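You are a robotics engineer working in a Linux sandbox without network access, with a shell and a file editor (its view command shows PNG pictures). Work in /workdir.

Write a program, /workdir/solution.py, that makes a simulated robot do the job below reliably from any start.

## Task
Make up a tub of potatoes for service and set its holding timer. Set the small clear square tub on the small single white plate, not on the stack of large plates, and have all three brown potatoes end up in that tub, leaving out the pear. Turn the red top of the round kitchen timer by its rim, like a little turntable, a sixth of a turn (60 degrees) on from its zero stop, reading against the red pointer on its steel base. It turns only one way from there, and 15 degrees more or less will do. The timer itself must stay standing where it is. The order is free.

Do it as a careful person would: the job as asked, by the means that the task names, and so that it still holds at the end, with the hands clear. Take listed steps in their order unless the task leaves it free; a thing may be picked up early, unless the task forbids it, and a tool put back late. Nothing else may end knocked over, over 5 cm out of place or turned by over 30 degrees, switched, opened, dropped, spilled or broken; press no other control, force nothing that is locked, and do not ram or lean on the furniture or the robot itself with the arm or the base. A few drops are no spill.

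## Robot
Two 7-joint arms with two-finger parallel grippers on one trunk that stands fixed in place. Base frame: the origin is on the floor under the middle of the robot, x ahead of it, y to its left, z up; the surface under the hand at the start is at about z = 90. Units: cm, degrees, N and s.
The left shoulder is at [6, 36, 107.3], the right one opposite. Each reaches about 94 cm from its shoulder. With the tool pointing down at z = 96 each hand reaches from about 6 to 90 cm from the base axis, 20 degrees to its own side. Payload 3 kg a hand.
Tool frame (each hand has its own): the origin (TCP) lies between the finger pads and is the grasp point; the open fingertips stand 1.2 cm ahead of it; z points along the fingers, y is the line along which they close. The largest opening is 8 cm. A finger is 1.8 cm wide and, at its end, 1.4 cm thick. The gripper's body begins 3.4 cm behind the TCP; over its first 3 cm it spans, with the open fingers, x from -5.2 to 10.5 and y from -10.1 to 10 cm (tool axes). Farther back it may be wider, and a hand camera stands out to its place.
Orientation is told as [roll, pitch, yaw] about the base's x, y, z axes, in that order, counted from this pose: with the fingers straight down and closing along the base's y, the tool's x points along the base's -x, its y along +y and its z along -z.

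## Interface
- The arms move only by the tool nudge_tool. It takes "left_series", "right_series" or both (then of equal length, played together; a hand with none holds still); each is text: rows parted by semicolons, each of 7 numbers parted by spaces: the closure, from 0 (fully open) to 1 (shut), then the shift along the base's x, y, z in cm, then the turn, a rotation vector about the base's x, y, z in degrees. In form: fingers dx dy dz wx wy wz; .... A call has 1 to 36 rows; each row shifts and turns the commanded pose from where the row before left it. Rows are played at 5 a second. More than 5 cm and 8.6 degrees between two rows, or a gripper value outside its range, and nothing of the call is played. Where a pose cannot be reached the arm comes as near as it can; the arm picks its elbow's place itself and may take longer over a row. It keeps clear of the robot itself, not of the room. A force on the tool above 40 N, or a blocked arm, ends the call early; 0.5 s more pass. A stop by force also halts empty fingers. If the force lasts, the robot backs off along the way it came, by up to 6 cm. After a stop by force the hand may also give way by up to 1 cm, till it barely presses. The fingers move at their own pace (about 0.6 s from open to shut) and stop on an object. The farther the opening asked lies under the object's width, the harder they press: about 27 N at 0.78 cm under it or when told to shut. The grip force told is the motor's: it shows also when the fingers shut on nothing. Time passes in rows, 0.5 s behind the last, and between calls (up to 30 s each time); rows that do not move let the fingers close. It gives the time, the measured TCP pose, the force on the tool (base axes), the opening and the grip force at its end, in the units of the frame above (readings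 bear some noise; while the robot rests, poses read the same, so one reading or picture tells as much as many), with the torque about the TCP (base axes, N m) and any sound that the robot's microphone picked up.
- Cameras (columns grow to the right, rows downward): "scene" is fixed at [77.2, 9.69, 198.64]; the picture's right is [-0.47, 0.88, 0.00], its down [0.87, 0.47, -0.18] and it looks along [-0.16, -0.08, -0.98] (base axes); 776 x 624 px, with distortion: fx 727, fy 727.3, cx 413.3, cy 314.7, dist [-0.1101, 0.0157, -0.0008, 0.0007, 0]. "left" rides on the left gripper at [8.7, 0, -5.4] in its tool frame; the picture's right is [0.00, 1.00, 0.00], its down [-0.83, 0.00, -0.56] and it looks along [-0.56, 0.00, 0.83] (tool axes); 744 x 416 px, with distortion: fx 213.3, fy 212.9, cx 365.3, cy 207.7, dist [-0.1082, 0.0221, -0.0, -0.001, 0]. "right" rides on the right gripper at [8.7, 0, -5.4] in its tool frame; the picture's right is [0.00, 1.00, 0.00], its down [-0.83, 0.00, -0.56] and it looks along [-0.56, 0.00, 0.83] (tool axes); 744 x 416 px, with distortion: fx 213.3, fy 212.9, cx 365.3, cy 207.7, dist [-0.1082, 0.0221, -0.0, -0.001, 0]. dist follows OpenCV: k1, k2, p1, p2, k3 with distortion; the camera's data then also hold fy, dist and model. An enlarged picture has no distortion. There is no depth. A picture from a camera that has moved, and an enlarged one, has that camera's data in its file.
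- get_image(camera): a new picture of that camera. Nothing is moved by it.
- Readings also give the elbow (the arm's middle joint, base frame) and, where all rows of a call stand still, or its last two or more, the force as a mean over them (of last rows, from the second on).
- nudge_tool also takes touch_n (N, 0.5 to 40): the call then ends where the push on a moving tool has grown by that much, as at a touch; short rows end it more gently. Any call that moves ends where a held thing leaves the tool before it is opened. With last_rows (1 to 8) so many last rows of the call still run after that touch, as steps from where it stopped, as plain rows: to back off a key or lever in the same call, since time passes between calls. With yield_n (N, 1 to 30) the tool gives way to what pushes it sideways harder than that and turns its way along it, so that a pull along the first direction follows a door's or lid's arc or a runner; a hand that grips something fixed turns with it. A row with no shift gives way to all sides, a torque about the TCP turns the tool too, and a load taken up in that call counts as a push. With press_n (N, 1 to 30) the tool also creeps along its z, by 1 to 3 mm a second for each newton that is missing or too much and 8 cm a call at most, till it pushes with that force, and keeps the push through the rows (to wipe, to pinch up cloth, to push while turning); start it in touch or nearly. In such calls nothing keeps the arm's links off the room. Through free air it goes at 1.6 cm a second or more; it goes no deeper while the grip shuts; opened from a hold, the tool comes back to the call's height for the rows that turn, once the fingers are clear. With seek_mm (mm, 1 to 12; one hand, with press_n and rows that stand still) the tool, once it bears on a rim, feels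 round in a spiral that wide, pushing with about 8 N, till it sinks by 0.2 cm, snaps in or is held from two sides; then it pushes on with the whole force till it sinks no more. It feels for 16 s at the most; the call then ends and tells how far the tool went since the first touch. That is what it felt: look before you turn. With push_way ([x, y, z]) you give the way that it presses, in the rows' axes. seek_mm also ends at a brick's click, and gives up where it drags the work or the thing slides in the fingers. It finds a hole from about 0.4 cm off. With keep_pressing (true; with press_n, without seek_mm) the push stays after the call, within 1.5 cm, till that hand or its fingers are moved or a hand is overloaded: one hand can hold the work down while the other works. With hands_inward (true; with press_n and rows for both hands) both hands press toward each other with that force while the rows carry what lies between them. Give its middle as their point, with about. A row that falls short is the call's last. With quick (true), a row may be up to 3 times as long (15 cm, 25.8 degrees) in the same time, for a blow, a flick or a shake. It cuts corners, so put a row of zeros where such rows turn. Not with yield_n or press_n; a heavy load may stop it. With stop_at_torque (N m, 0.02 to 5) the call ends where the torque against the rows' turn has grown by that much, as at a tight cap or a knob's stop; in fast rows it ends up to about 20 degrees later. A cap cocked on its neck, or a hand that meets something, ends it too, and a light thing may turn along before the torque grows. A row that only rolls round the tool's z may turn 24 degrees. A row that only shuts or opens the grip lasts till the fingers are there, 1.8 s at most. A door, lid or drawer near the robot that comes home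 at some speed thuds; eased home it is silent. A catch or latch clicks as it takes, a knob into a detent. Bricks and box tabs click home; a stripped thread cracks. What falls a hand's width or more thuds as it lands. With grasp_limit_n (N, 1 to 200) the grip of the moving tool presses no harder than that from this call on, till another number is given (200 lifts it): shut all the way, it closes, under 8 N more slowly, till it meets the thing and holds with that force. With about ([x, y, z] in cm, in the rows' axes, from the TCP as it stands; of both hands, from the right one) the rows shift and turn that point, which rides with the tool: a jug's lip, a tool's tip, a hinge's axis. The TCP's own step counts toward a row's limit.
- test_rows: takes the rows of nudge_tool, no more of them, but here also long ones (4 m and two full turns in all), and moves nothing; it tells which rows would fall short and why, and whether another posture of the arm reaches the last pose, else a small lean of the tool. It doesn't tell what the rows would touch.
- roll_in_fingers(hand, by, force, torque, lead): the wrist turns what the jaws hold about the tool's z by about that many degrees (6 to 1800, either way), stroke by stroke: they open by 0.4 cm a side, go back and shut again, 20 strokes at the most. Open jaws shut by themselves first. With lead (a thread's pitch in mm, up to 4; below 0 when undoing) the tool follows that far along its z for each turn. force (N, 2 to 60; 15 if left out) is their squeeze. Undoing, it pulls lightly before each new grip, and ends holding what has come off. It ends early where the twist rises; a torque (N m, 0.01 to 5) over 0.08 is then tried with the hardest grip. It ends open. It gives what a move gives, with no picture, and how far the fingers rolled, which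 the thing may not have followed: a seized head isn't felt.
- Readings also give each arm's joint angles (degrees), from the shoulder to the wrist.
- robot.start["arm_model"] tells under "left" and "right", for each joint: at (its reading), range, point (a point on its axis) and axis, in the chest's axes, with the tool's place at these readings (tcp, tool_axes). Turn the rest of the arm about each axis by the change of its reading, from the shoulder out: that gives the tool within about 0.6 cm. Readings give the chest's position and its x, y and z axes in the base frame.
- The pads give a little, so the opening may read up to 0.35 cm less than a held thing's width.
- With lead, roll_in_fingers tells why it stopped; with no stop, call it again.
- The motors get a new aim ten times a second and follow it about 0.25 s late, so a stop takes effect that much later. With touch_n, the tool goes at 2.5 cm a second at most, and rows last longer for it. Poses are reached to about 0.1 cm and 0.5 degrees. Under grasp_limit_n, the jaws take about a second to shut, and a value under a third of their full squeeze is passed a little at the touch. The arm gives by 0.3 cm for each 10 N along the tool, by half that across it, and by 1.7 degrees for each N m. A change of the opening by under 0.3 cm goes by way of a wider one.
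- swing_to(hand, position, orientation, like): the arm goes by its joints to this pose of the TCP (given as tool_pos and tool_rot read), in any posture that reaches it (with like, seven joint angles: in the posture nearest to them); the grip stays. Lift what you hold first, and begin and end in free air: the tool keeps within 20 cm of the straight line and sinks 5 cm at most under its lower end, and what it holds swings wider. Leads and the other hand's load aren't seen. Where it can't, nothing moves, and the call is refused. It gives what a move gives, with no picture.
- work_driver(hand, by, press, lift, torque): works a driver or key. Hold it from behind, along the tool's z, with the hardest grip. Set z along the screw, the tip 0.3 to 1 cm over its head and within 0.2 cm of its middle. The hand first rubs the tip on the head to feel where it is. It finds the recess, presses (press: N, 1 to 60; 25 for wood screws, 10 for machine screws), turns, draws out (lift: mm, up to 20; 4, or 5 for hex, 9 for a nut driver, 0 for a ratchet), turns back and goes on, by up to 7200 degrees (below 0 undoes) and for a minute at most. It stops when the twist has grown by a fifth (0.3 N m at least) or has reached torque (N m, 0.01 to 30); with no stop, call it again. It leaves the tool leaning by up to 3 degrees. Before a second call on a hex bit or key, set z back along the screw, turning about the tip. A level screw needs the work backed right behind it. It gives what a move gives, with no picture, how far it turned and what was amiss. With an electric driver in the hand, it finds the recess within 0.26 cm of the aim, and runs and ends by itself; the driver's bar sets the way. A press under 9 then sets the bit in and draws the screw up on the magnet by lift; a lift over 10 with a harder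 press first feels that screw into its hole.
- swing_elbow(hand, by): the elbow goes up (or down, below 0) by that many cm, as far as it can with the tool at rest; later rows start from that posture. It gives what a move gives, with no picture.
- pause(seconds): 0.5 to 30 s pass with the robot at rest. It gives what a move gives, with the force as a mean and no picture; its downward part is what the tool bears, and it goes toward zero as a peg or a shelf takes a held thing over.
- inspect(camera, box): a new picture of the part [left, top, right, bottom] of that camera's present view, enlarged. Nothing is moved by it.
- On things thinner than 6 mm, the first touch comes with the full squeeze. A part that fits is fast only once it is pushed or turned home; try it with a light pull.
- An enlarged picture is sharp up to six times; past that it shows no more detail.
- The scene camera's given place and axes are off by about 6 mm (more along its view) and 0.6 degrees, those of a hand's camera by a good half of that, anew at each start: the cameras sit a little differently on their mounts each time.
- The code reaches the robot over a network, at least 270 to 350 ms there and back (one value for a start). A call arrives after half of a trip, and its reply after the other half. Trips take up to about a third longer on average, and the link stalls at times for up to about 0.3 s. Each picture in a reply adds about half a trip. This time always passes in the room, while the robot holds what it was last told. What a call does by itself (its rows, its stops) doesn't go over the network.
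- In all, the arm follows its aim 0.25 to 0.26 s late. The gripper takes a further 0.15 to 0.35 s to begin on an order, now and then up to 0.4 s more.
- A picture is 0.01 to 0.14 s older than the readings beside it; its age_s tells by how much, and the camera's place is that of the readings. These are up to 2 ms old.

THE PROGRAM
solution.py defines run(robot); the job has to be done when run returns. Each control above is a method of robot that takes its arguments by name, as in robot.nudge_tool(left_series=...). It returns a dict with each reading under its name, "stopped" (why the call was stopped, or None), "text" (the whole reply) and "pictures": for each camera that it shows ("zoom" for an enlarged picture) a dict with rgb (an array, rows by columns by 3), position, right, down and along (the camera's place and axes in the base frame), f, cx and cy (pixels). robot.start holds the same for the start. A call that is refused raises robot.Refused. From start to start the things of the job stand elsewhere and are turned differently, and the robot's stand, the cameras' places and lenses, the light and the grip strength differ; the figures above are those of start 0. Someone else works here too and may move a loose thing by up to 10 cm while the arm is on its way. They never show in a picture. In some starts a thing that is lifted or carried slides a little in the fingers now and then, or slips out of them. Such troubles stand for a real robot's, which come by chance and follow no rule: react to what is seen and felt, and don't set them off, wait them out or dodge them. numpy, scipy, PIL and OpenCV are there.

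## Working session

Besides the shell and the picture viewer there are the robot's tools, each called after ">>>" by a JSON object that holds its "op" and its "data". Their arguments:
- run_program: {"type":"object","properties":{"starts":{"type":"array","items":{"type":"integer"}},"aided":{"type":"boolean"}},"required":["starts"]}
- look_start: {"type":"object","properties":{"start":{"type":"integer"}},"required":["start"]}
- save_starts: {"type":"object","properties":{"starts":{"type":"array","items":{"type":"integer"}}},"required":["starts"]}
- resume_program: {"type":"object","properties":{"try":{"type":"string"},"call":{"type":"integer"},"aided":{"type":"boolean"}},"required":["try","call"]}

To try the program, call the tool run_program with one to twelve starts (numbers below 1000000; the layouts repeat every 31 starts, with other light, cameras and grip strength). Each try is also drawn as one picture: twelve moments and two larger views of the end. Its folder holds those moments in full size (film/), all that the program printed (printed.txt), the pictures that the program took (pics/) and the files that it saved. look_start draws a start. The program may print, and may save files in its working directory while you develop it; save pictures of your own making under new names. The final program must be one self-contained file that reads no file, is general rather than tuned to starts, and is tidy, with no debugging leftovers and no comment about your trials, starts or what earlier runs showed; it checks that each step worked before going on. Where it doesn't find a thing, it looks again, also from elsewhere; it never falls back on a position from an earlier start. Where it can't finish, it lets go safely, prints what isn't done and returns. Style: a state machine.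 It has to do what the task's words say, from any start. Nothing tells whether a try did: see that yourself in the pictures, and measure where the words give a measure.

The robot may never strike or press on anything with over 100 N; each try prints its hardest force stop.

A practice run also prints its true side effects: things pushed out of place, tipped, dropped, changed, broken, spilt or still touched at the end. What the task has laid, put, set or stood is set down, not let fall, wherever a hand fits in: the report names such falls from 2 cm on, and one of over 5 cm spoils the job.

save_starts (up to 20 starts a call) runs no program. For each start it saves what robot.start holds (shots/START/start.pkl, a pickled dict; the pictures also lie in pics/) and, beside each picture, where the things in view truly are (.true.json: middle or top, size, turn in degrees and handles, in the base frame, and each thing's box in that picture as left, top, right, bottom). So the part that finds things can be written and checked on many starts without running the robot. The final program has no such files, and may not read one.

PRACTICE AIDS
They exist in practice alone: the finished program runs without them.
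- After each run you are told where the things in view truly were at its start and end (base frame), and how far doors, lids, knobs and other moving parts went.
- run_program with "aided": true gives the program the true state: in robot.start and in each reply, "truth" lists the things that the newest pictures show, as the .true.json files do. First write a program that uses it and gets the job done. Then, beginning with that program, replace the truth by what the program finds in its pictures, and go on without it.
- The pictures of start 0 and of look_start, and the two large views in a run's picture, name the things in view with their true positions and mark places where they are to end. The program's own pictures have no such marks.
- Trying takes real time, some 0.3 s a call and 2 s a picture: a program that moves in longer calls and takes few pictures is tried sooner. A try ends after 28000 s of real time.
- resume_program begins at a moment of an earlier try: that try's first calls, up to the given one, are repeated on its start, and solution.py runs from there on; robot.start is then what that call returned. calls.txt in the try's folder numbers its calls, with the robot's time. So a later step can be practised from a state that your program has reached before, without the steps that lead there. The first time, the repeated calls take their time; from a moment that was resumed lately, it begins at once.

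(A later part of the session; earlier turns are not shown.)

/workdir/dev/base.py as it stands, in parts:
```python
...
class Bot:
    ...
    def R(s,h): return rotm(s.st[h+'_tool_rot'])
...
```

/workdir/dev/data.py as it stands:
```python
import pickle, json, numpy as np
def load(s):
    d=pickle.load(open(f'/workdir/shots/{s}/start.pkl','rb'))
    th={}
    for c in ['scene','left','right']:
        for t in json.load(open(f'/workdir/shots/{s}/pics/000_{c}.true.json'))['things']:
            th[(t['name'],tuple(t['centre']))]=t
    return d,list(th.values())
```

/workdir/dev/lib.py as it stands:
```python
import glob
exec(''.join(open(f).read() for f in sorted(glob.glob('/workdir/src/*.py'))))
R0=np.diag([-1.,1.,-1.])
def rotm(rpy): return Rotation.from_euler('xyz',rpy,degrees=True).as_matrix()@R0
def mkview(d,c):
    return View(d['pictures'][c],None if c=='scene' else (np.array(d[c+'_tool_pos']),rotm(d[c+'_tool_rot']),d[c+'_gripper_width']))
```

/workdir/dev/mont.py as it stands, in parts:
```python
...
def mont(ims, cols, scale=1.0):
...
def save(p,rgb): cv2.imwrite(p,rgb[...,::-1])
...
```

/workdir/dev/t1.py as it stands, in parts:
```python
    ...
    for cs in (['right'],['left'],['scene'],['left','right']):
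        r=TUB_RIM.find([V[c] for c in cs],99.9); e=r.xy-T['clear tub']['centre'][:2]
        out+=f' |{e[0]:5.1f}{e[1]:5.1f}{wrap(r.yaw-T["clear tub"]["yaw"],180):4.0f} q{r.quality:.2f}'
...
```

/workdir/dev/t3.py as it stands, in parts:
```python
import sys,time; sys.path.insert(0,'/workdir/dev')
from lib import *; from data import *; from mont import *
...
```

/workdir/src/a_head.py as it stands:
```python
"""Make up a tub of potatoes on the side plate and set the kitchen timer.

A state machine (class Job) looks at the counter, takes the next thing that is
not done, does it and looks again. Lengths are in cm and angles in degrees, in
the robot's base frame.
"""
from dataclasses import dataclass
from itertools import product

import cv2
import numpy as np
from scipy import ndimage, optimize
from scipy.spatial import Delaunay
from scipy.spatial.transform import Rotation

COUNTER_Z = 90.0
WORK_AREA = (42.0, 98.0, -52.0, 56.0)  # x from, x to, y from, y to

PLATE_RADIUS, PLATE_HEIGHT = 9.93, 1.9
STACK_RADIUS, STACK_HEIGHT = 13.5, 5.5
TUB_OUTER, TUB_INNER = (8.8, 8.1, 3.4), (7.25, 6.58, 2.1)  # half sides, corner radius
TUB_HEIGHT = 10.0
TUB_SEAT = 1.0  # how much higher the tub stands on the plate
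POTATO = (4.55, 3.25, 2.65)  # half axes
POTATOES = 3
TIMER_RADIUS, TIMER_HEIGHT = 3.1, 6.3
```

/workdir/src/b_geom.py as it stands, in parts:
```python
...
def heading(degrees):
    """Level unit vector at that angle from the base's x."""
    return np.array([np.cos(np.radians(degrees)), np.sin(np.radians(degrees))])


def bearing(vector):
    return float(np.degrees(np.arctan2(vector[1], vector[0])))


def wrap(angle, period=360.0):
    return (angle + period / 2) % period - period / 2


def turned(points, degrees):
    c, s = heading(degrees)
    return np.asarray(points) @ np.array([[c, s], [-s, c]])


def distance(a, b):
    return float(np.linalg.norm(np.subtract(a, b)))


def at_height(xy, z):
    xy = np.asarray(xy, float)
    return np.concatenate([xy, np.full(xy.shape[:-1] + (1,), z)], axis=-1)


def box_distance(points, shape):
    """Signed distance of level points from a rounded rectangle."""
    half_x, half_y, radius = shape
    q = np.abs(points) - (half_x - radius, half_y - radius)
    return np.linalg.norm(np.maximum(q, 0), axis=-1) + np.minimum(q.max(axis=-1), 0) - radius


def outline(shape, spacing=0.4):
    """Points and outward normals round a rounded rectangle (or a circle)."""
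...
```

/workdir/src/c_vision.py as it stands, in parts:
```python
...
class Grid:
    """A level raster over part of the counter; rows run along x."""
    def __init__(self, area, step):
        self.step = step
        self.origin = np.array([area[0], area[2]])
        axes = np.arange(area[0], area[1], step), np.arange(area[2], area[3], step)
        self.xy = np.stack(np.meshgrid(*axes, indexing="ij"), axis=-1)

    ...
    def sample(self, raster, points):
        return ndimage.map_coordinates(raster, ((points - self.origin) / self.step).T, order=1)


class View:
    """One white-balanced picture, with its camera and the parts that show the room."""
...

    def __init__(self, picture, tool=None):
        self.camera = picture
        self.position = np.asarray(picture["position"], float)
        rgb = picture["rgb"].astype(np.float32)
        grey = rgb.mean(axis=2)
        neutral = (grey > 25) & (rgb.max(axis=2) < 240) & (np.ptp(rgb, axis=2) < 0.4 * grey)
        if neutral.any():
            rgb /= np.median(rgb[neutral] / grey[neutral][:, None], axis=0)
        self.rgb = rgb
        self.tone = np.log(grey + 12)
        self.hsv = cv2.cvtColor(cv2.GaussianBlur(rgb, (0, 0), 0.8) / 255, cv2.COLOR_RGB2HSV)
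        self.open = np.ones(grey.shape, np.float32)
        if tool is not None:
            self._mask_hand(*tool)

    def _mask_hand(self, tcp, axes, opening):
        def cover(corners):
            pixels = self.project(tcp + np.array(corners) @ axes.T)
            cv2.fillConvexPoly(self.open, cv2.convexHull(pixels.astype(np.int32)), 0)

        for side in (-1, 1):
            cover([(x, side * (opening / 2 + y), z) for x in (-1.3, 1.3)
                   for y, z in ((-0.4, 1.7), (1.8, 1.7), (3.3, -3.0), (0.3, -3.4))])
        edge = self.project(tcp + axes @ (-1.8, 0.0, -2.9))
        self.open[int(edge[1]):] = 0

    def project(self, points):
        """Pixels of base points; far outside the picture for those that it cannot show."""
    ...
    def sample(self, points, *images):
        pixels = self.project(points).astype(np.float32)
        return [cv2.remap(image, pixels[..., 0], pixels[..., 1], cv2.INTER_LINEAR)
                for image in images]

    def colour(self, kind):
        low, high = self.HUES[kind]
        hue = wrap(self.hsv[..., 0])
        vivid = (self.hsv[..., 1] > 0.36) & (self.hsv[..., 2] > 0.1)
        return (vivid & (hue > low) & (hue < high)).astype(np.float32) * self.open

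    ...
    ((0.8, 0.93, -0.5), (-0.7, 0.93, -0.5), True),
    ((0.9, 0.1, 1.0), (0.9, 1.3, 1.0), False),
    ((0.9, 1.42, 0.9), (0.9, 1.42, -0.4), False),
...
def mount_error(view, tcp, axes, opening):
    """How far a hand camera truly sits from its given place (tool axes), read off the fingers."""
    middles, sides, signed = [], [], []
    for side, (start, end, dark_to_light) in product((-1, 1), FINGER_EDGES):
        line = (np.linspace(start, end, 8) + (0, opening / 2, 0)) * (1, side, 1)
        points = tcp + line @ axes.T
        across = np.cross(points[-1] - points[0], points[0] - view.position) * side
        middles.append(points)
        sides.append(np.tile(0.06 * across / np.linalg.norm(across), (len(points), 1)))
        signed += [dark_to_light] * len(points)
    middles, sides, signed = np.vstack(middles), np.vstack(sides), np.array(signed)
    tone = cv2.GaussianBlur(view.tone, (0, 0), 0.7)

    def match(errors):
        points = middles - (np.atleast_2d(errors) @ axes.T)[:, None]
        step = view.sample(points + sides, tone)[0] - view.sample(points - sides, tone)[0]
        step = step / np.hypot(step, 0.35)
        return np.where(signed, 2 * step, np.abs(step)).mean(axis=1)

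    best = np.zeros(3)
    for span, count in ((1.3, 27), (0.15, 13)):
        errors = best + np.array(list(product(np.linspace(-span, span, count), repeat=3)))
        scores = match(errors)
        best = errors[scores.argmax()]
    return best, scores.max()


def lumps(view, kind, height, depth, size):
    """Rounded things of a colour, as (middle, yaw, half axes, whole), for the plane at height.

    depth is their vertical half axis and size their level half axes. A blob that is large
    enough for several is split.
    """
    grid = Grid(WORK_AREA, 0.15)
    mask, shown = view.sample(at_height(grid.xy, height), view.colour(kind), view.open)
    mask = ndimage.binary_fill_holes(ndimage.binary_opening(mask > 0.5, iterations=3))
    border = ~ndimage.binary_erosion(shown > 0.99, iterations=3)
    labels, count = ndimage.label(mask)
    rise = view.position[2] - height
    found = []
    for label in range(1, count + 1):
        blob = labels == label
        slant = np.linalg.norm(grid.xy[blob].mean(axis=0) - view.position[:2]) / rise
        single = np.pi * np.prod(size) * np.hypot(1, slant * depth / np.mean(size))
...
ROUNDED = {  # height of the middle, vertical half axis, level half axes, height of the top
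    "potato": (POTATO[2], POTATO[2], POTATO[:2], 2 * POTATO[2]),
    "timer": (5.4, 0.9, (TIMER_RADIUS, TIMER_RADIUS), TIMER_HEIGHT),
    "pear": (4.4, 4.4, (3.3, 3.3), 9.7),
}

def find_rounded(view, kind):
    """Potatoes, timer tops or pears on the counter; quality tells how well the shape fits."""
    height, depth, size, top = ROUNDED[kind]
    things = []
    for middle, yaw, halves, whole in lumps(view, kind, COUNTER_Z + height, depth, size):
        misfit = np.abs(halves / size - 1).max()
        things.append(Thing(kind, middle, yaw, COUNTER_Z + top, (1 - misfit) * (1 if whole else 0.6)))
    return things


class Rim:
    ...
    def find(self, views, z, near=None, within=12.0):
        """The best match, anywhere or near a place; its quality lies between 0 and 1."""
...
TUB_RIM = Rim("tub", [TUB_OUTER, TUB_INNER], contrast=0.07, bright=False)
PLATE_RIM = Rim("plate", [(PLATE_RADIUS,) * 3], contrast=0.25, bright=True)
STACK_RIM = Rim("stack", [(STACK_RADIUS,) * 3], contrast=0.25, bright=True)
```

View /workdir/view/a.png

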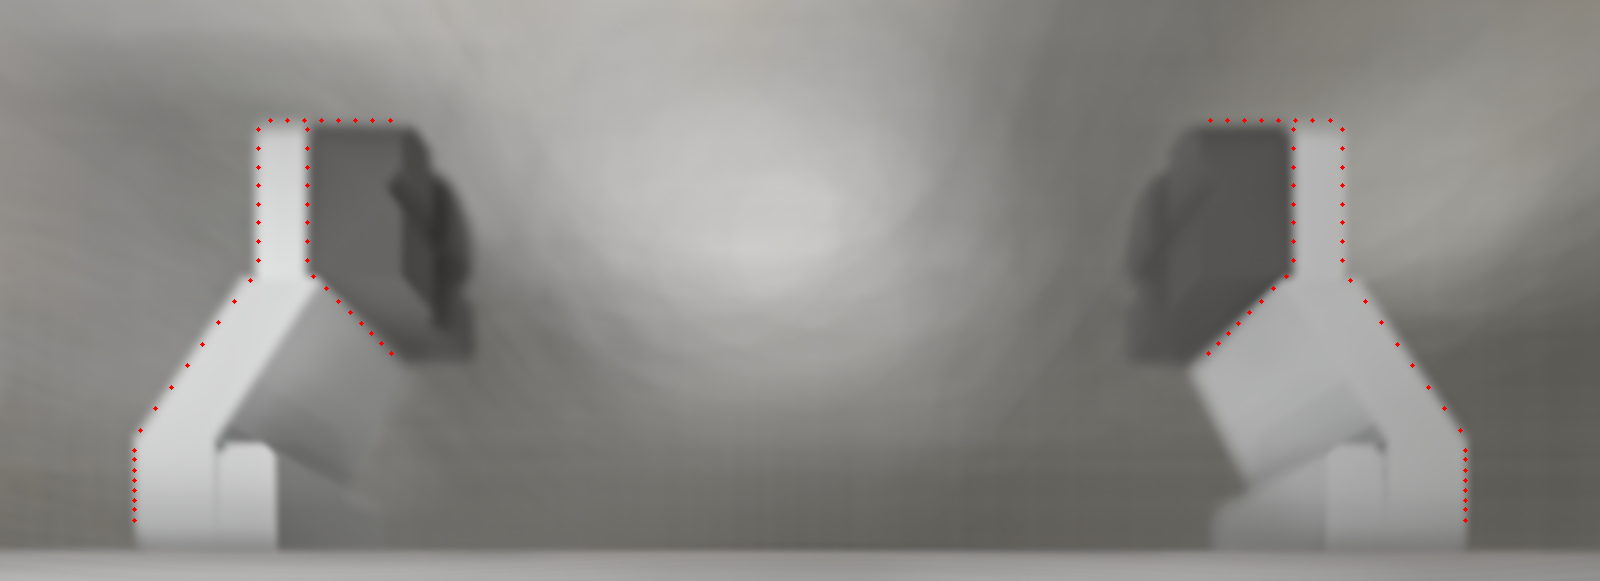

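```bash
cd /workdir; sed -i 's/((0.9, 0.1, 1.0), (0.9, 1.3, 1.0), False)/((0.9, 0.1, 0.95), (0.9, 1.3, 0.95), False)/; s/for span, count in ((1.3, 27), (0.15, 13)):/for span, count in ((1.35, 19), (0.2, 11), (0.04, 5)):/' src/c_vision.py
cat >> dev/lib.py <<'E'
def calview(d,c):
    v=mkview(d,c)
    if c!='scene':
        p=np.array(d[c+'_tool_pos']); R=rotm(d[c+'_tool_rot'])
        e,q=mount_error(v,p,R,8.0); v.position=v.position+R@e; v.q=q
    return v
E
cat > dev/t4.py <<'E'
import sys,time; sys.path.insert(0,'/workdir/dev')
from lib import *; from data import *
np.set_printoptions(precision=2,suppress=True,linewidth=200)
S={}
for s in range(31):
    d,th=load(s); V={c:calview(d,c) for c in ['left','right','scene']}
    T={t['name']:t for t in th}
    S.setdefault('calq',[]).append([V['left'].q,V['right'].q])
    for z in (99.6,99.9):
        r=TUB_RIM.find([V['right']],z,near=np.array(T['clear tub']['centre'][:2]),within=3); S.setdefault(('tub',z),[]).append([*(r.xy-T['clear tub']['centre'][:2]),wrap(r.yaw-T["clear tub"]["yaw"],180),r.quality])
    r=PLATE_RIM.find([V['right']],91.9); S.setdefault('plate',[]).append([*(r.xy-T['side plate']['centre'][:2]),r.quality])
    for z in (93,94,95.5,97):
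        r=STACK_RIM.find([V['left']],z,near=np.array([92,25]),within=15); S.setdefault(('stackL',z),[]).append([*(r.xy-T['pear']['centre'][:2]),r.quality])
    if s in (2,9,15,16,24):
      for z in (93,94,95.5,97):
        r=STACK_RIM.find([V['scene']],z,near=np.array([92,25]),within=15); S.setdefault(('stackS',z),[]).append([*(r.xy-T['pear']['centre'][:2]),r.quality])
    for c in V:
        for kind,name in (('potato','potato'),('timer','dial'),('pear','pear')):
            tt=[t for t in th if t['name']==name]
            F=find_rounded(V[c],kind)
            if len(F)!=len(tt): print(s,c,kind,'count',[(f.xy,round(f.quality,2)) for f in F])
            for f in F:
                t=min(tt,key=lambda t:distance(t['centre'][:2],f.xy))
                S.setdefault((kind,c),[]).append([*(f.xy-t['centre'][:2]),wrap(f.yaw-t.get('yaw',0),180)*(kind=='potato'),f.quality])
for k,v in S.items():
    v=np.array(v); print(k,'mean',v.mean(0),'sd',v.std(0),'min',v.min(0),'max',v.max(0))
E
time python3 dev/t4.py
```

```text
11 scene pear count []
calq mean [1.11 1.12] sd [0.03 0.04] min [1.04 1.05] max [1.16 1.2 ]
('tub', 99.6) mean [-0.01 -0.04 -0.05  0.85] sd [0.17 0.12 0.44 0.05] min [-0.33 -0.29 -0.76  0.71] max [0.41 0.18 1.18 0.92]
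('tub', 99.9) mean [-0.22 -0.16 -0.14  0.84] sd [0.17 0.13 0.35 0.05] min [-0.55 -0.36 -0.81  0.7 ] max [0.18 0.09 0.63 0.91]
plate mean [-0.06 -0.2   0.79] sd [0.27 0.13 0.11] min [-0.58 -0.47  0.59] max [0.56 0.13 0.95]
('stackL', 93) mean [ 37.7  -11.21   0.67] sd [0.87 0.38 0.1 ] min [ 36.71 -12.08   0.46] max [40.16 -9.71  0.82]
('stackL', 94) mean [ 36.09 -11.24   0.88] sd [0.45 0.22 0.04] min [ 35.19 -11.7    0.78] max [ 36.82 -10.65   0.94]
('stackL', 95.5) mean [ 34.14 -11.09   0.89] sd [0.48 0.24 0.06] min [ 32.88 -11.61   0.68] max [ 34.88 -10.57   0.93]
('stackL', 97) mean [ 31.66 -11.38   0.56] sd [0.91 0.68 0.11] min [ 29.06 -12.48   0.41] max [32.79 -9.46  0.84]
('potato', 'left') mean [-0.38  0.03 -2.58  0.94] sd [0.29 0.18 5.95 0.06] min [ -1.27  -0.38 -13.86   0.56] max [0.24 0.39 7.5  1.  ]
('timer', 'left') mean [-0.24  0.01  0.    0.95] sd [0.18 0.15 0.   0.01] min [-0.62 -0.29 -0.    0.92] max [ 0.12  0.39 -0.    0.97]
('pear', 'left') mean [-0.62 -0.29  0.    0.83] sd [0.17 0.15 0.   0.1 ] min [-0.99 -0.69  0.    0.58] max [-0.28  0.01  0.    0.96]
('potato', 'right') mean [-0.4  -0.28 -0.32  0.86] sd [ 0.48  0.41 21.06  0.13] min [ -3.67  -1.25 -77.17   0.  ] max [ 0.61  1.79 68.53  0.99]
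('timer', 'right') mean [-0.11 -0.12  0.    0.94] sd [0.19 0.18 0.   0.01] min [-0.49 -0.42  0.    0.91] max [0.42 0.28 0.   0.96]
('pear', 'right') mean [-0.07 -0.21  0.    0.  ] sd [0.3  1.11 0.   0.14] min [-0.68 -5.24  0.   -0.32] max [0.71 0.66 0.   0.4 ]
('potato', 'scene') mean [ 0.01  0.03 -3.02  0.94] sd [0.74 0.78 4.75 0.04] min [ -1.36  -1.65 -11.89   0.73] max [ 1.6   1.23 17.97  1.  ]
('timer', 'scene') mean [0.02 0.02 0.   0.97] sd [0.67 0.8  0.   0.04] min [-1.22 -1.62 -0.    0.73] max [ 1.4   1.63 -0.    0.99]
('pear', 'scene') mean [-0.06 -0.37  0.    0.93] sd [0.77 0.81 0.   0.07] min [-1.4  -1.91 -0.    0.67] max [ 1.4   0.93 -0.    0.98]
('stackS', 93) mean [ 37.01 -10.42   0.86] sd [0.65 0.48 0.08] min [ 36.13 -10.9    0.75] max [38.05 -9.69  0.95]
('stackS', 94) mean [ 36.65 -10.64   0.94] sd [0.62 0.45 0.01] min [ 35.82 -11.11   0.92] max [ 37.68 -10.08   0.96]
('stackS', 95.5) mean [ 35.97 -11.     0.95] sd [0.85 0.43 0.01] min [ 34.78 -11.55   0.94] max [ 37.3  -10.45   0.96]
('stackS', 97) mean [ 35.28 -11.43   0.91] sd [0.71 0.58 0.05] min [ 34.33 -12.37   0.85] max [ 36.51 -10.58   0.97]
real	1m47.298s
user	1m37.492s
sys	0m7.890s
```

```bash
cd /workdir
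python3 - <<'E'
p='src/a_head.py'; s=open(p).read()
s=s.replace('STACK_RADIUS, STACK_HEIGHT = 13.5, 5.5','STACK_RADIUS, STACK_HEIGHT = 13.5, 4.3')
s=s.replace('TUB_HEIGHT = 10.0\n','TUB_HEIGHT, TUB_FLANGE = 10.0, 0.4\nTUB_TAPER = 5.0\n')
s=s.replace('TIMER_RADIUS, TIMER_HEIGHT = 3.1, 6.3\n','TIMER_RADIUS, TIMER_HEIGHT = 3.1, 6.3\nTIMER_AIM, TIMER_SLACK = 62.0, 7.0  # a little past 60, since the timer runs back\n')
s=s.replace('from dataclasses','from collections import Counter\nfrom dataclasses')
open(p,'w').write(s)
p='src/c_vision.py'; s=open(p).read()
s=s.replace('''    def __init__(self, picture, tool=None):
        self.camera = picture
        self.position = np.asarray(picture["position"], float)
''','''    def __init__(self, picture, shift=0.0):
        self.camera = picture
        self.position = np.asarray(picture["position"], float) + shift
''').replace('''        if tool is not None:
            self._mask_hand(*tool)

    def _mask_hand(self, tcp, axes, opening):
        def cover(corners):
            pixels = self.project(tcp + np.array(corners) @ axes.T)
            cv2.fillConvexPoly(self.open, cv2.convexHull(pixels.astype(np.int32)), 0)

        for side in (-1, 1):
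            cover([(x, side * (opening / 2 + y), z) for x in (-1.3, 1.3)
                   for y, z in ((-0.4, 1.7), (1.8, 1.7), (3.3, -3.0), (0.3, -3.4))])
        edge = self.project(tcp + axes @ (-1.8, 0.0, -2.9))
        self.open[int(edge[1]):] = 0
''','''
    def covered(self, points):
        """Mask of the pixels that the convex body with these corners covers."""
        mask = np.zeros(self.open.shape, np.uint8)
        pixels = self.project(points)
        pixels = pixels[pixels[:, 0] > -999].astype(np.int32)
        if len(pixels) > 2:
            cv2.fillConvexPoly(mask, cv2.convexHull(pixels), 1)
        return mask > 0

    def hide_hand(self, tcp, axes, opening):
        for side in (-1, 1):
            finger = np.array([(x, side * (opening / 2 + y), z) for x in (-1.1, 1.1)
                               for y, z in ((-0.1, 1.3), (1.6, 1.3), (3.0, -2.2), (3.0, -3.4), (0.8, -3.4))])
            self.open[self.covered(tcp + finger @ axes.T)] = 0
        self.open[int(self.project(tcp + axes @ (1.8, 0.0, -3.0))[1]):] = 0
''')
s=s.replace('''def lumps(view, kind, height, depth, size):''','''def lumps(view, kind, height, depth, size, ignored):''')
s=s.replace('''    mask, shown = view.sample(at_height(grid.xy, height), view.colour(kind), view.open)
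''','''    heeded = view.open * ~ignored
    mask, shown = view.sample(at_height(grid.xy, height), view.colour(kind) * heeded, heeded)
''')
s=s.replace('''def find_rounded(view, kind):
    """Potatoes, timer tops or pears on the counter; quality tells how well the shape fits."""
    height, depth, size, top = ROUNDED[kind]
    things = []
    for middle, yaw, halves, whole in lumps(view, kind, COUNTER_Z + height, depth, size):''','''def tub_space(tub):
    """Corners of the room inside the tub."""
    ring = turned(outline(TUB_INNER, 1.5)[0], tub.yaw)
    return np.vstack([at_height(tub.xy + ring, tub.top + 1),
                      at_height(tub.xy + 0.9 * ring, tub.top - TUB_HEIGHT)])


def find_rounded(view, kind, tub=None):
    """Potatoes, timer tops or pears outside the tub; quality tells how well the shape fits."""
    height, depth, size, top = ROUNDED[kind]
    ignored = view.covered(tub_space(tub)) if tub else np.zeros(view.open.shape, bool)
    things = []
    for middle, yaw, halves, whole in lumps(view, kind, COUNTER_Z + height, depth, size, ignored):''')
s+='''
def find_plate(view, near=None):
    """The single small plate, which has no larger plate's rim round it."""
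    plate = PLATE_RIM.find([view], COUNTER_Z + PLATE_HEIGHT, near)
    if plate.quality < 0.45:
        return None
    stack = STACK_RIM.find([view], COUNTER_Z + STACK_HEIGHT, plate.xy, within=2.5)
    return plate if stack.quality < plate.quality else None


def find_tub(view, plate, near=None):
    """The tub, on the counter or on the plate."""
    tub = TUB_RIM.find([view], COUNTER_Z + TUB_HEIGHT - TUB_FLANGE, near)
    if plate and distance(tub.xy, plate.xy) < PLATE_RADIUS + 3:
        tub = TUB_RIM.find([view], tub.top + TUB_SEAT, tub.xy, within=2.0)
    tub.top += TUB_FLANGE
    return tub if tub.quality > 0.55 else None


def read_timer(view, xy):
    """The pointer's bearing, and the numeral nearest to it as (degrees past it, single digit).

    None if the pointer is not on the side that faces the camera.
    """
    facing = bearing(view.position[:2] - xy)
    angles = facing + np.arange(-62, 62, 0.25)
    heights = np.arange(1.6, 5.2, 0.02)
    ring = xy + TIMER_RADIUS * heading(angles).T
    points = np.stack([at_height(ring, COUNTER_Z + h) for h in heights])
    rgb, = view.sample(points, view.rgb)
    return angles, heights, rgb

'''
open(p,'w').write(s)
p='dev/lib.py'; s=open(p).read()
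s=s[:s.index('def mkview')]+'''def calview(d,c):
    v=View(d['pictures'][c])
    if c!='scene':
        p=np.array(d[c+'_tool_pos']); R=rotm(d[c+'_tool_rot'])
        e,q=mount_error(v,p,R,8.0); v.position=v.position+R@e; v.q=q; v.hide_hand(p,R,8.0)
    return v
'''
open(p,'w').write(s)
E
cat > dev/t5.py <<'E'
import sys,time,pickle; sys.path.insert(0,'/workdir/dev')
from lib import *; from data import *; from mont import *
d,th=load(0); p=np.array(d['left_tool_pos']); R=rotm(d['left_tool_rot'])
e,q=mount_error(View(d['pictures']['left']),p,R,8.0); print(e)
ims=[]
for y,yy in zip([-120,-60,0,60,120,170],[-120,-60,0,60,120,136.6]):
    v=View(pickle.load(open(f'runs/004_start0/d{y}.pkl','rb')),rotm([0,0,yy])@e)
    t=find_rounded(v,'timer'); print([(k.xy-(57.3,12),k.quality) for k in t])
    a,h,rgb=read_timer(v,np.array([57.3,12.]))
    im=np.clip(rgb*1.3,0,255).astype(np.uint8)[::-1].copy()
    for k in range(2,6): cv2.circle(im,(3,int((5.2-k)*50)),2,(255,255,0),-1)
    ims.append(im)
v=calview(d,'left'); ims.append((d['pictures']['left']['rgb']*(.5+.5*v.open[...,None])).astype(np.uint8)[230:410,120:616])
save('view/a.png',mont(ims,3,1.2))
E
python3 dev/t5.py
```

```text
[-0.06  0.17  0.38]
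[(array([-0.03159066, -0.0589282 ]), np.float64(0.960364374940387))]
[(array([-0.02178251, -0.00624447]), np.float64(0.9652959668334615))]
[(array([-0.07395023,  0.02417753]), np.float64(0.9693183188141055))]
[(array([-0.12853437, -0.06847165]), np.float64(0.977040876488601))]
[(array([-0.08934358, -0.1133237 ]), np.float64(0.9635704669676521))]
[(array([-0.06749895, -0.12942589]), np.float64(0.9706673483126675))]
```

View /workdir/view/a.png

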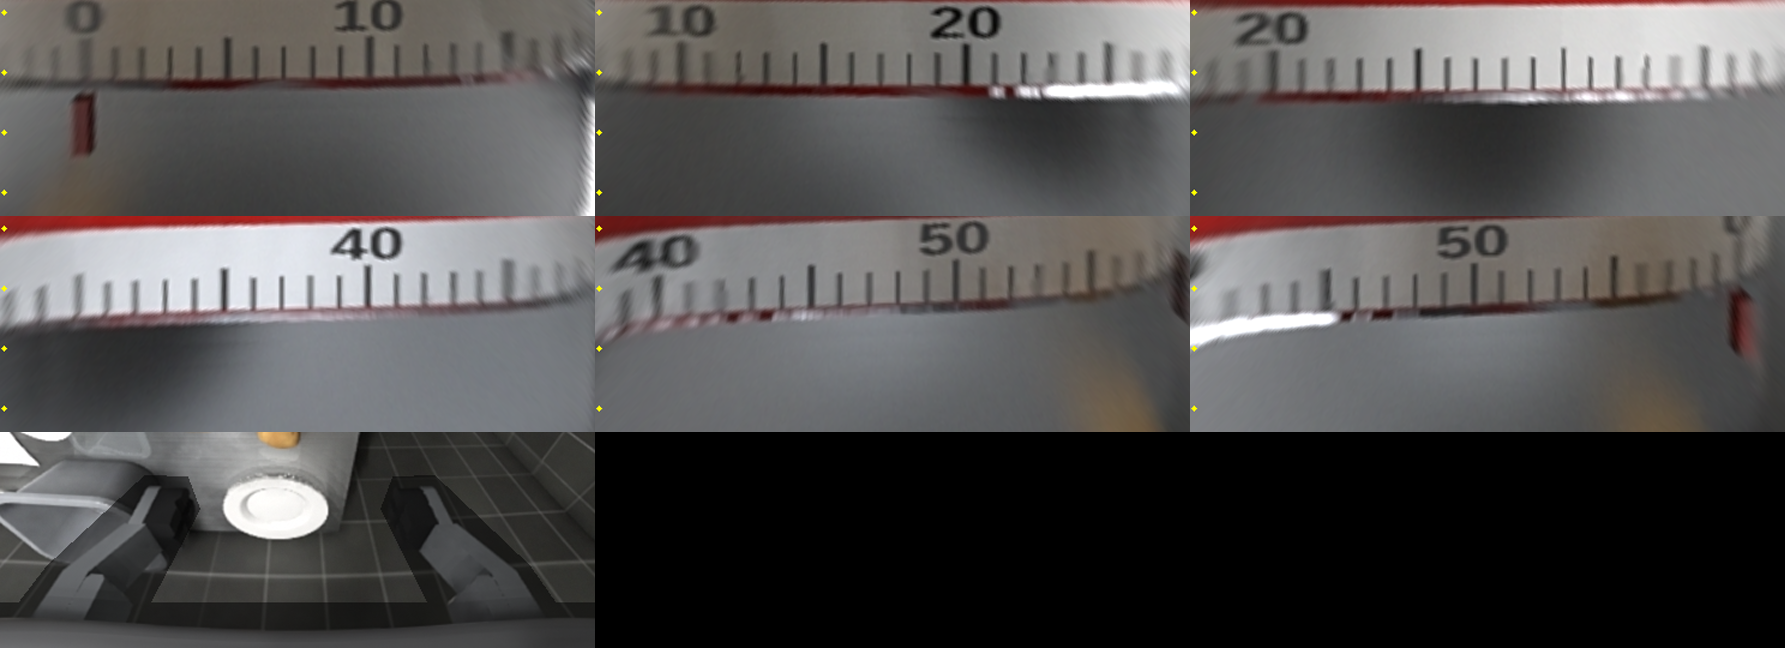

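```bash
cd /workdir; python3 - <<'E'
p='src/c_vision.py'; s=open(p).read()
s=s[:s.index('def read_timer')]+'''def runs(flags, angles):
    """Middle and width of each stretch of set flags that does not touch an end."""
    spans = [span for span, in ndimage.find_objects(ndimage.label(flags)[0])
             if span.start > 0 and span.stop < len(flags)]
    return [(angles[span].mean(), np.ptp(angles[span])) for span in spans]


def read_timer(view, xy):
    """The pointer's bearing and the numerals in sight as (bearing, width); None for no pointer."""
    angles = np.arange(-58, 58, 0.25)
    facing = bearing(view.position[:2] - xy)
    ring = xy + TIMER_RADIUS * heading(facing + angles).T

    def strip(heights):
        points = np.dstack([*np.broadcast_arrays(*ring.T, COUNTER_Z + heights)])
        return view.sample(points, view.rgb)[0]

    def red(rgb):
        r, g, b = np.moveaxis(rgb, -1, 0)
        return (r > 1.3 * g + 4) & (g - b < 0.3 * (r - b))

    levels = np.arange(4.4, 6.0, 0.02)
    cap = levels[red(strip(levels[:, None])).argmax(axis=0)]
    cap = np.polyval(np.polyfit(angles, ndimage.median_filter(cap, 31), 2), angles)
    on_base = red(strip(cap - np.arange(1.85, 2.45, 0.02)[:, None])).mean(axis=0)
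    marks = [mark for mark in runs(on_base > 0.5, angles) if 1.2 < mark[1] < 9]
    if len(marks) != 1:
        return None
    band = strip(cap - np.arange(0.18, 0.56, 0.02)[:, None]).mean(axis=2)
    paper = ndimage.grey_closing(band.max(axis=0), 41)
    inked = ndimage.binary_closing(band.min(axis=0) < 0.7 * paper, np.ones(17), border_value=1)
    numerals = [(facing + middle, width) for middle, width in runs(inked, angles) if 4 < width < 20]
    return facing + marks[0][0], numerals


def scale_reading(pointer, numerals, expected):
    """Degrees from zero; numerals stand 60 apart, so expected tells which one is at the pointer."""
    if not numerals:
        return None
    place, width = min(numerals, key=lambda numeral: abs(wrap(numeral[0] - pointer)))
    past = wrap(pointer - place)
    single_digit = width < 10.5
    return past if single_digit else past + 60 * max(1, round((expected - past) / 60))

'''
open(p,'w').write(s)
E
cat > src/d_plan.py <<'E'

# ---------------------------------------------------------------- planning
# A pose is the array x, y, z, roll, pitch, yaw of a hand's TCP.

SIDE = {"left": 1, "right": -1}
SHOULDER = (6.0, 36.0, 107.3)
WRIST_BACK, WRIST_ASIDE, WRIST_REACH = 20.7, 8.8, 70.3
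LAST_JOINT = (-195.0, 105.0)
FULL_OPENING = 8.0
BODY_BACK = 3.4  # from the TCP to the gripper's body
TRAVEL_Z = COUNTER_Z + 18

SOLIDS = {  # level rounded rectangle, depth of the middle under the top, half height, rounding
    "potato": [((4.6, 3.3, 2.8), 2.65, 2.7, 2.2)],
    "timer": [((TIMER_RADIUS,) * 3, TIMER_HEIGHT / 2, TIMER_HEIGHT / 2, 0.3)],
    "pear": [((r, r, r), depth, r, r) for r, depth in ((3.6, 6.3), (2.4, 3.7), (1.6, 1.5))],
    "tub": [(TUB_OUTER, TUB_HEIGHT / 2, TUB_HEIGHT / 2, 0.0)],
    "plate": [((PLATE_RADIUS,) * 3, PLATE_HEIGHT / 2, PLATE_HEIGHT / 2, 0.0)],
}


def pose_at(xy, z, yaw, pitch=0.0, roll=0.0):
    return np.array([xy[0], xy[1], z, roll, pitch, yaw], float)


def tool_axes(rpy):
    return Rotation.from_euler("xyz", rpy, degrees=True).as_matrix() @ np.diag([-1.0, 1.0, -1.0])


def backed(pose, length):
    """The pose drawn back along the fingers."""
    return pose - length * np.r_[tool_axes(pose[3:])[:, 2], 0, 0, 0]


def with_z(pose, z):
    return np.r_[pose[:2], z, pose[3:]]


def reaches(hand, *poses):
    """Whether the arm gets to all these poses with some room to spare in its joints."""
    shoulder = np.multiply(SHOULDER, (1, SIDE[hand], 1))
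    for pose in poses:
        fingers = tool_axes(pose[3:])[:, 2]
        span = shoulder - (pose[:3] - WRIST_BACK * fingers)
        along = span @ fingers
        if np.hypot(np.linalg.norm(span - along * fingers) - WRIST_ASIDE, along) > WRIST_REACH:
            return False
        last_joint = SIDE[hand] * (pose[5] - bearing(pose[:2] - shoulder[:2]))
        if not LAST_JOINT[0] < last_joint < LAST_JOINT[1]:
            return False
    return True


def yaws_along(direction, period=180):
    """All hand yaws that are equal to a direction, up to the period."""
    return wrap(direction, period) + period * np.arange(-(240 // period), 240 // period + 1)


def hand_points(opening):
    """Points on the side of the gripper that faces the work, in tool axes."""
    finger = ((0, 1.2), (0.7, 1.2), (1.4, 1.2), (1.4, -0.5), (2.05, -1.35), (2.7, -2.2))
    fingers = [(x, side * (opening / 2 + y), z)
               for x, side, (y, z) in product((-0.9, 0, 0.9), (-1, 1), finger)]
    body = product((-2.2, 0, 2.2), np.linspace(-10.2, 10.2, 17), (-BODY_BACK, -6.0))
    cameras = product((-5.5, -3.5, 7.0, 9.0, 11.0), (-2, 0, 2), (-4.3,))
    return np.array([*fingers, *body, *cameras], float)


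def clearance(points, things):
    """Least distance of base points from the things."""
    least = np.inf
    for thing in things:
        level = turned(points[:, :2] - thing.xy, -thing.yaw)
        for shape, depth, half_height, rounding in SOLIDS[thing.kind]:
            gaps = np.c_[box_distance(level, np.subtract(shape, rounding)),
                         np.abs(points[:, 2] - thing.top + depth) - half_height + rounding]
            gap = np.linalg.norm(np.maximum(gaps, 0), axis=1) + np.minimum(gaps.max(axis=1), 0)
            least = min(least, gap.min() - rounding)
    return least


def hand_clearance(pose, things, opening=FULL_OPENING):
    """Room round the gripper at a pose and on the last stretch of the way to it."""
    points = hand_points(opening)
    points = np.vstack([points - (0, 0, back) for back in (0, 1.5, 3)])
    points = pose[:3] + points @ tool_axes(pose[3:]).T
    return min(clearance(points, things), points[:, 2].min() - COUNTER_Z + 0.5)


def crowding(room):
    """Cost of having only that much room."""
    return np.inf if room < 0.1 else 6 * max(0.0, 1.2 - room) ** 2


def cheapest(options, extra_cost):
    """Of options (cost, ...), the one with the least total cost, which replaces the first entry."""
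    best = (np.inf,)
    for cost, *rest in sorted(options, key=lambda option: option[0]):
        if cost >= best[0]:
            break
        total = cost + extra_cost(*rest)
        if total < best[0]:
            best = (total, *rest)
    return best if np.isfinite(best[0]) else None


def yaw_cost(yaw):
    """The camera is best kept on the robot's side, away from the back of the counter."""
    return (yaw / 130) ** 2


def was_blocked(hand, pose, blocked):
    return any(hand == other and distance(pose[:2], spot[:2]) < 2.5
               and abs(wrap(pose[5] - spot[5])) < 8 and distance(pose[3:5], spot[3:5]) < 6
               for other, spot in blocked)


def plan_potato_grasp(hands, potato, others, blocked, upright=False):
    """Cost, hand and pose for a grasp across the potato's width."""
    pitches = (0,) if upright else (0, -10, 10, -20, 20, -30, 30)
    rolls = (0,) if upright else (0, -8, 8, -15, 15)
    options = []
    for hand, yaw, skew, pitch, roll, slide, rise in product(
            hands, yaws_along(potato.yaw), (0, -8, 8, -16, 16), pitches, rolls, (0, -1, 1), (0, 0.3)):
        cost = (yaw_cost(yaw) + (skew / 10) ** 2 + (pitch / 14) ** 2 + (roll / 8) ** 2
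                + 0.6 * abs(slide) + 2 * rise)
        xy = potato.xy + slide * heading(potato.yaw)
        pose = pose_at(xy, COUNTER_Z + POTATO[2] + 0.75 + rise, yaw + skew, pitch, roll)
        if reaches(hand, pose):
            options.append((cost, hand, pose))

    def extra(hand, pose):
        if was_blocked(hand, pose, blocked) or not reaches(hand, backed(pose, 12)):
            return np.inf
        return crowding(hand_clearance(pose, others))

    return cheapest(options, extra)


def plan_tub_grasp(tub, goal, others, blocked):
    """Cost, hand, pose for pinching a wall, and the pose that then stands the tub on the goal."""
    options = []
    for hand, wall in product(SIDE, range(4)):
        outward = tub.yaw + 90 * wall
        arm = TUB_INNER[wall % 2] - 0.05
        for yaw in yaws_along(outward + 90):
            roll = TUB_TAPER * np.sin(np.radians(yaw - outward))
            grasp = pose_at(tub.xy + arm * heading(outward), tub.top - 2.0, yaw, roll=roll)
            square = wrap(yaw, 90)
            for turn in (-square, 0.0):
                place = pose_at(goal + arm * heading(outward + turn),
                                COUNTER_Z + TUB_SEAT + TUB_HEIGHT - 2.0, yaw + turn, roll=roll)
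                cost = (yaw_cost(yaw) + yaw_cost(yaw + turn) + abs(square + turn) / 30
                        + 0.3 * SIDE[hand] * -heading(outward)[1])
                if reaches(hand, with_z(grasp, TRAVEL_Z), with_z(place, TRAVEL_Z)):
                    options.append((cost, hand, grasp, place))

    def extra(hand, grasp, place):
        if was_blocked(hand, grasp, blocked):
            return np.inf
        return crowding(min(hand_clearance(pose, others, 5.5) for pose in (grasp, place)))

    return cheapest(options, extra)


def plan_relay(hand, grasp, loader, things):
    """Where to lay a potato down so that the loading hand can take it upright.

    The spot lies among the things seen, and so on the counter.
    """
    feet = [thing.xy + turned(outline(SOLIDS[thing.kind][0][0], 2.0)[0], thing.yaw) * 0.7
            for thing in things]
    counter = Delaunay(np.vstack(feet))
    spots = Grid((50, 80, -24, 24), 1.5).xy.reshape(-1, 2)
    return spots[counter.find_simplex(spots) >= 0]

E
python3 - <<'E'
import sys,time,pickle; sys.path.insert(0,'/workdir/dev')
from lib import *; from data import *; from mont import *
e=np.array([-0.06,0.17,0.38])
for y,yy in zip([-120,-60,0,60,120,170],[-120,-60,0,60,120,136.6]):
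    v=View(pickle.load(open(f'runs/004_start0/d{y}.pkl','rb')),rotm([0,0,yy])@e)
    t=find_rounded(v,'timer')[0]; r=read_timer(v,t.xy); print(r, r and scale_reading(*r,0))
E
```

```text
(np.float64(14.182580945547585), [(np.float64(14.432580945547585), np.float64(6.25)), (np.float64(74.30758094554758), np.float64(13.5))]) -0.25
None None
None None
None None
None None
None None
```

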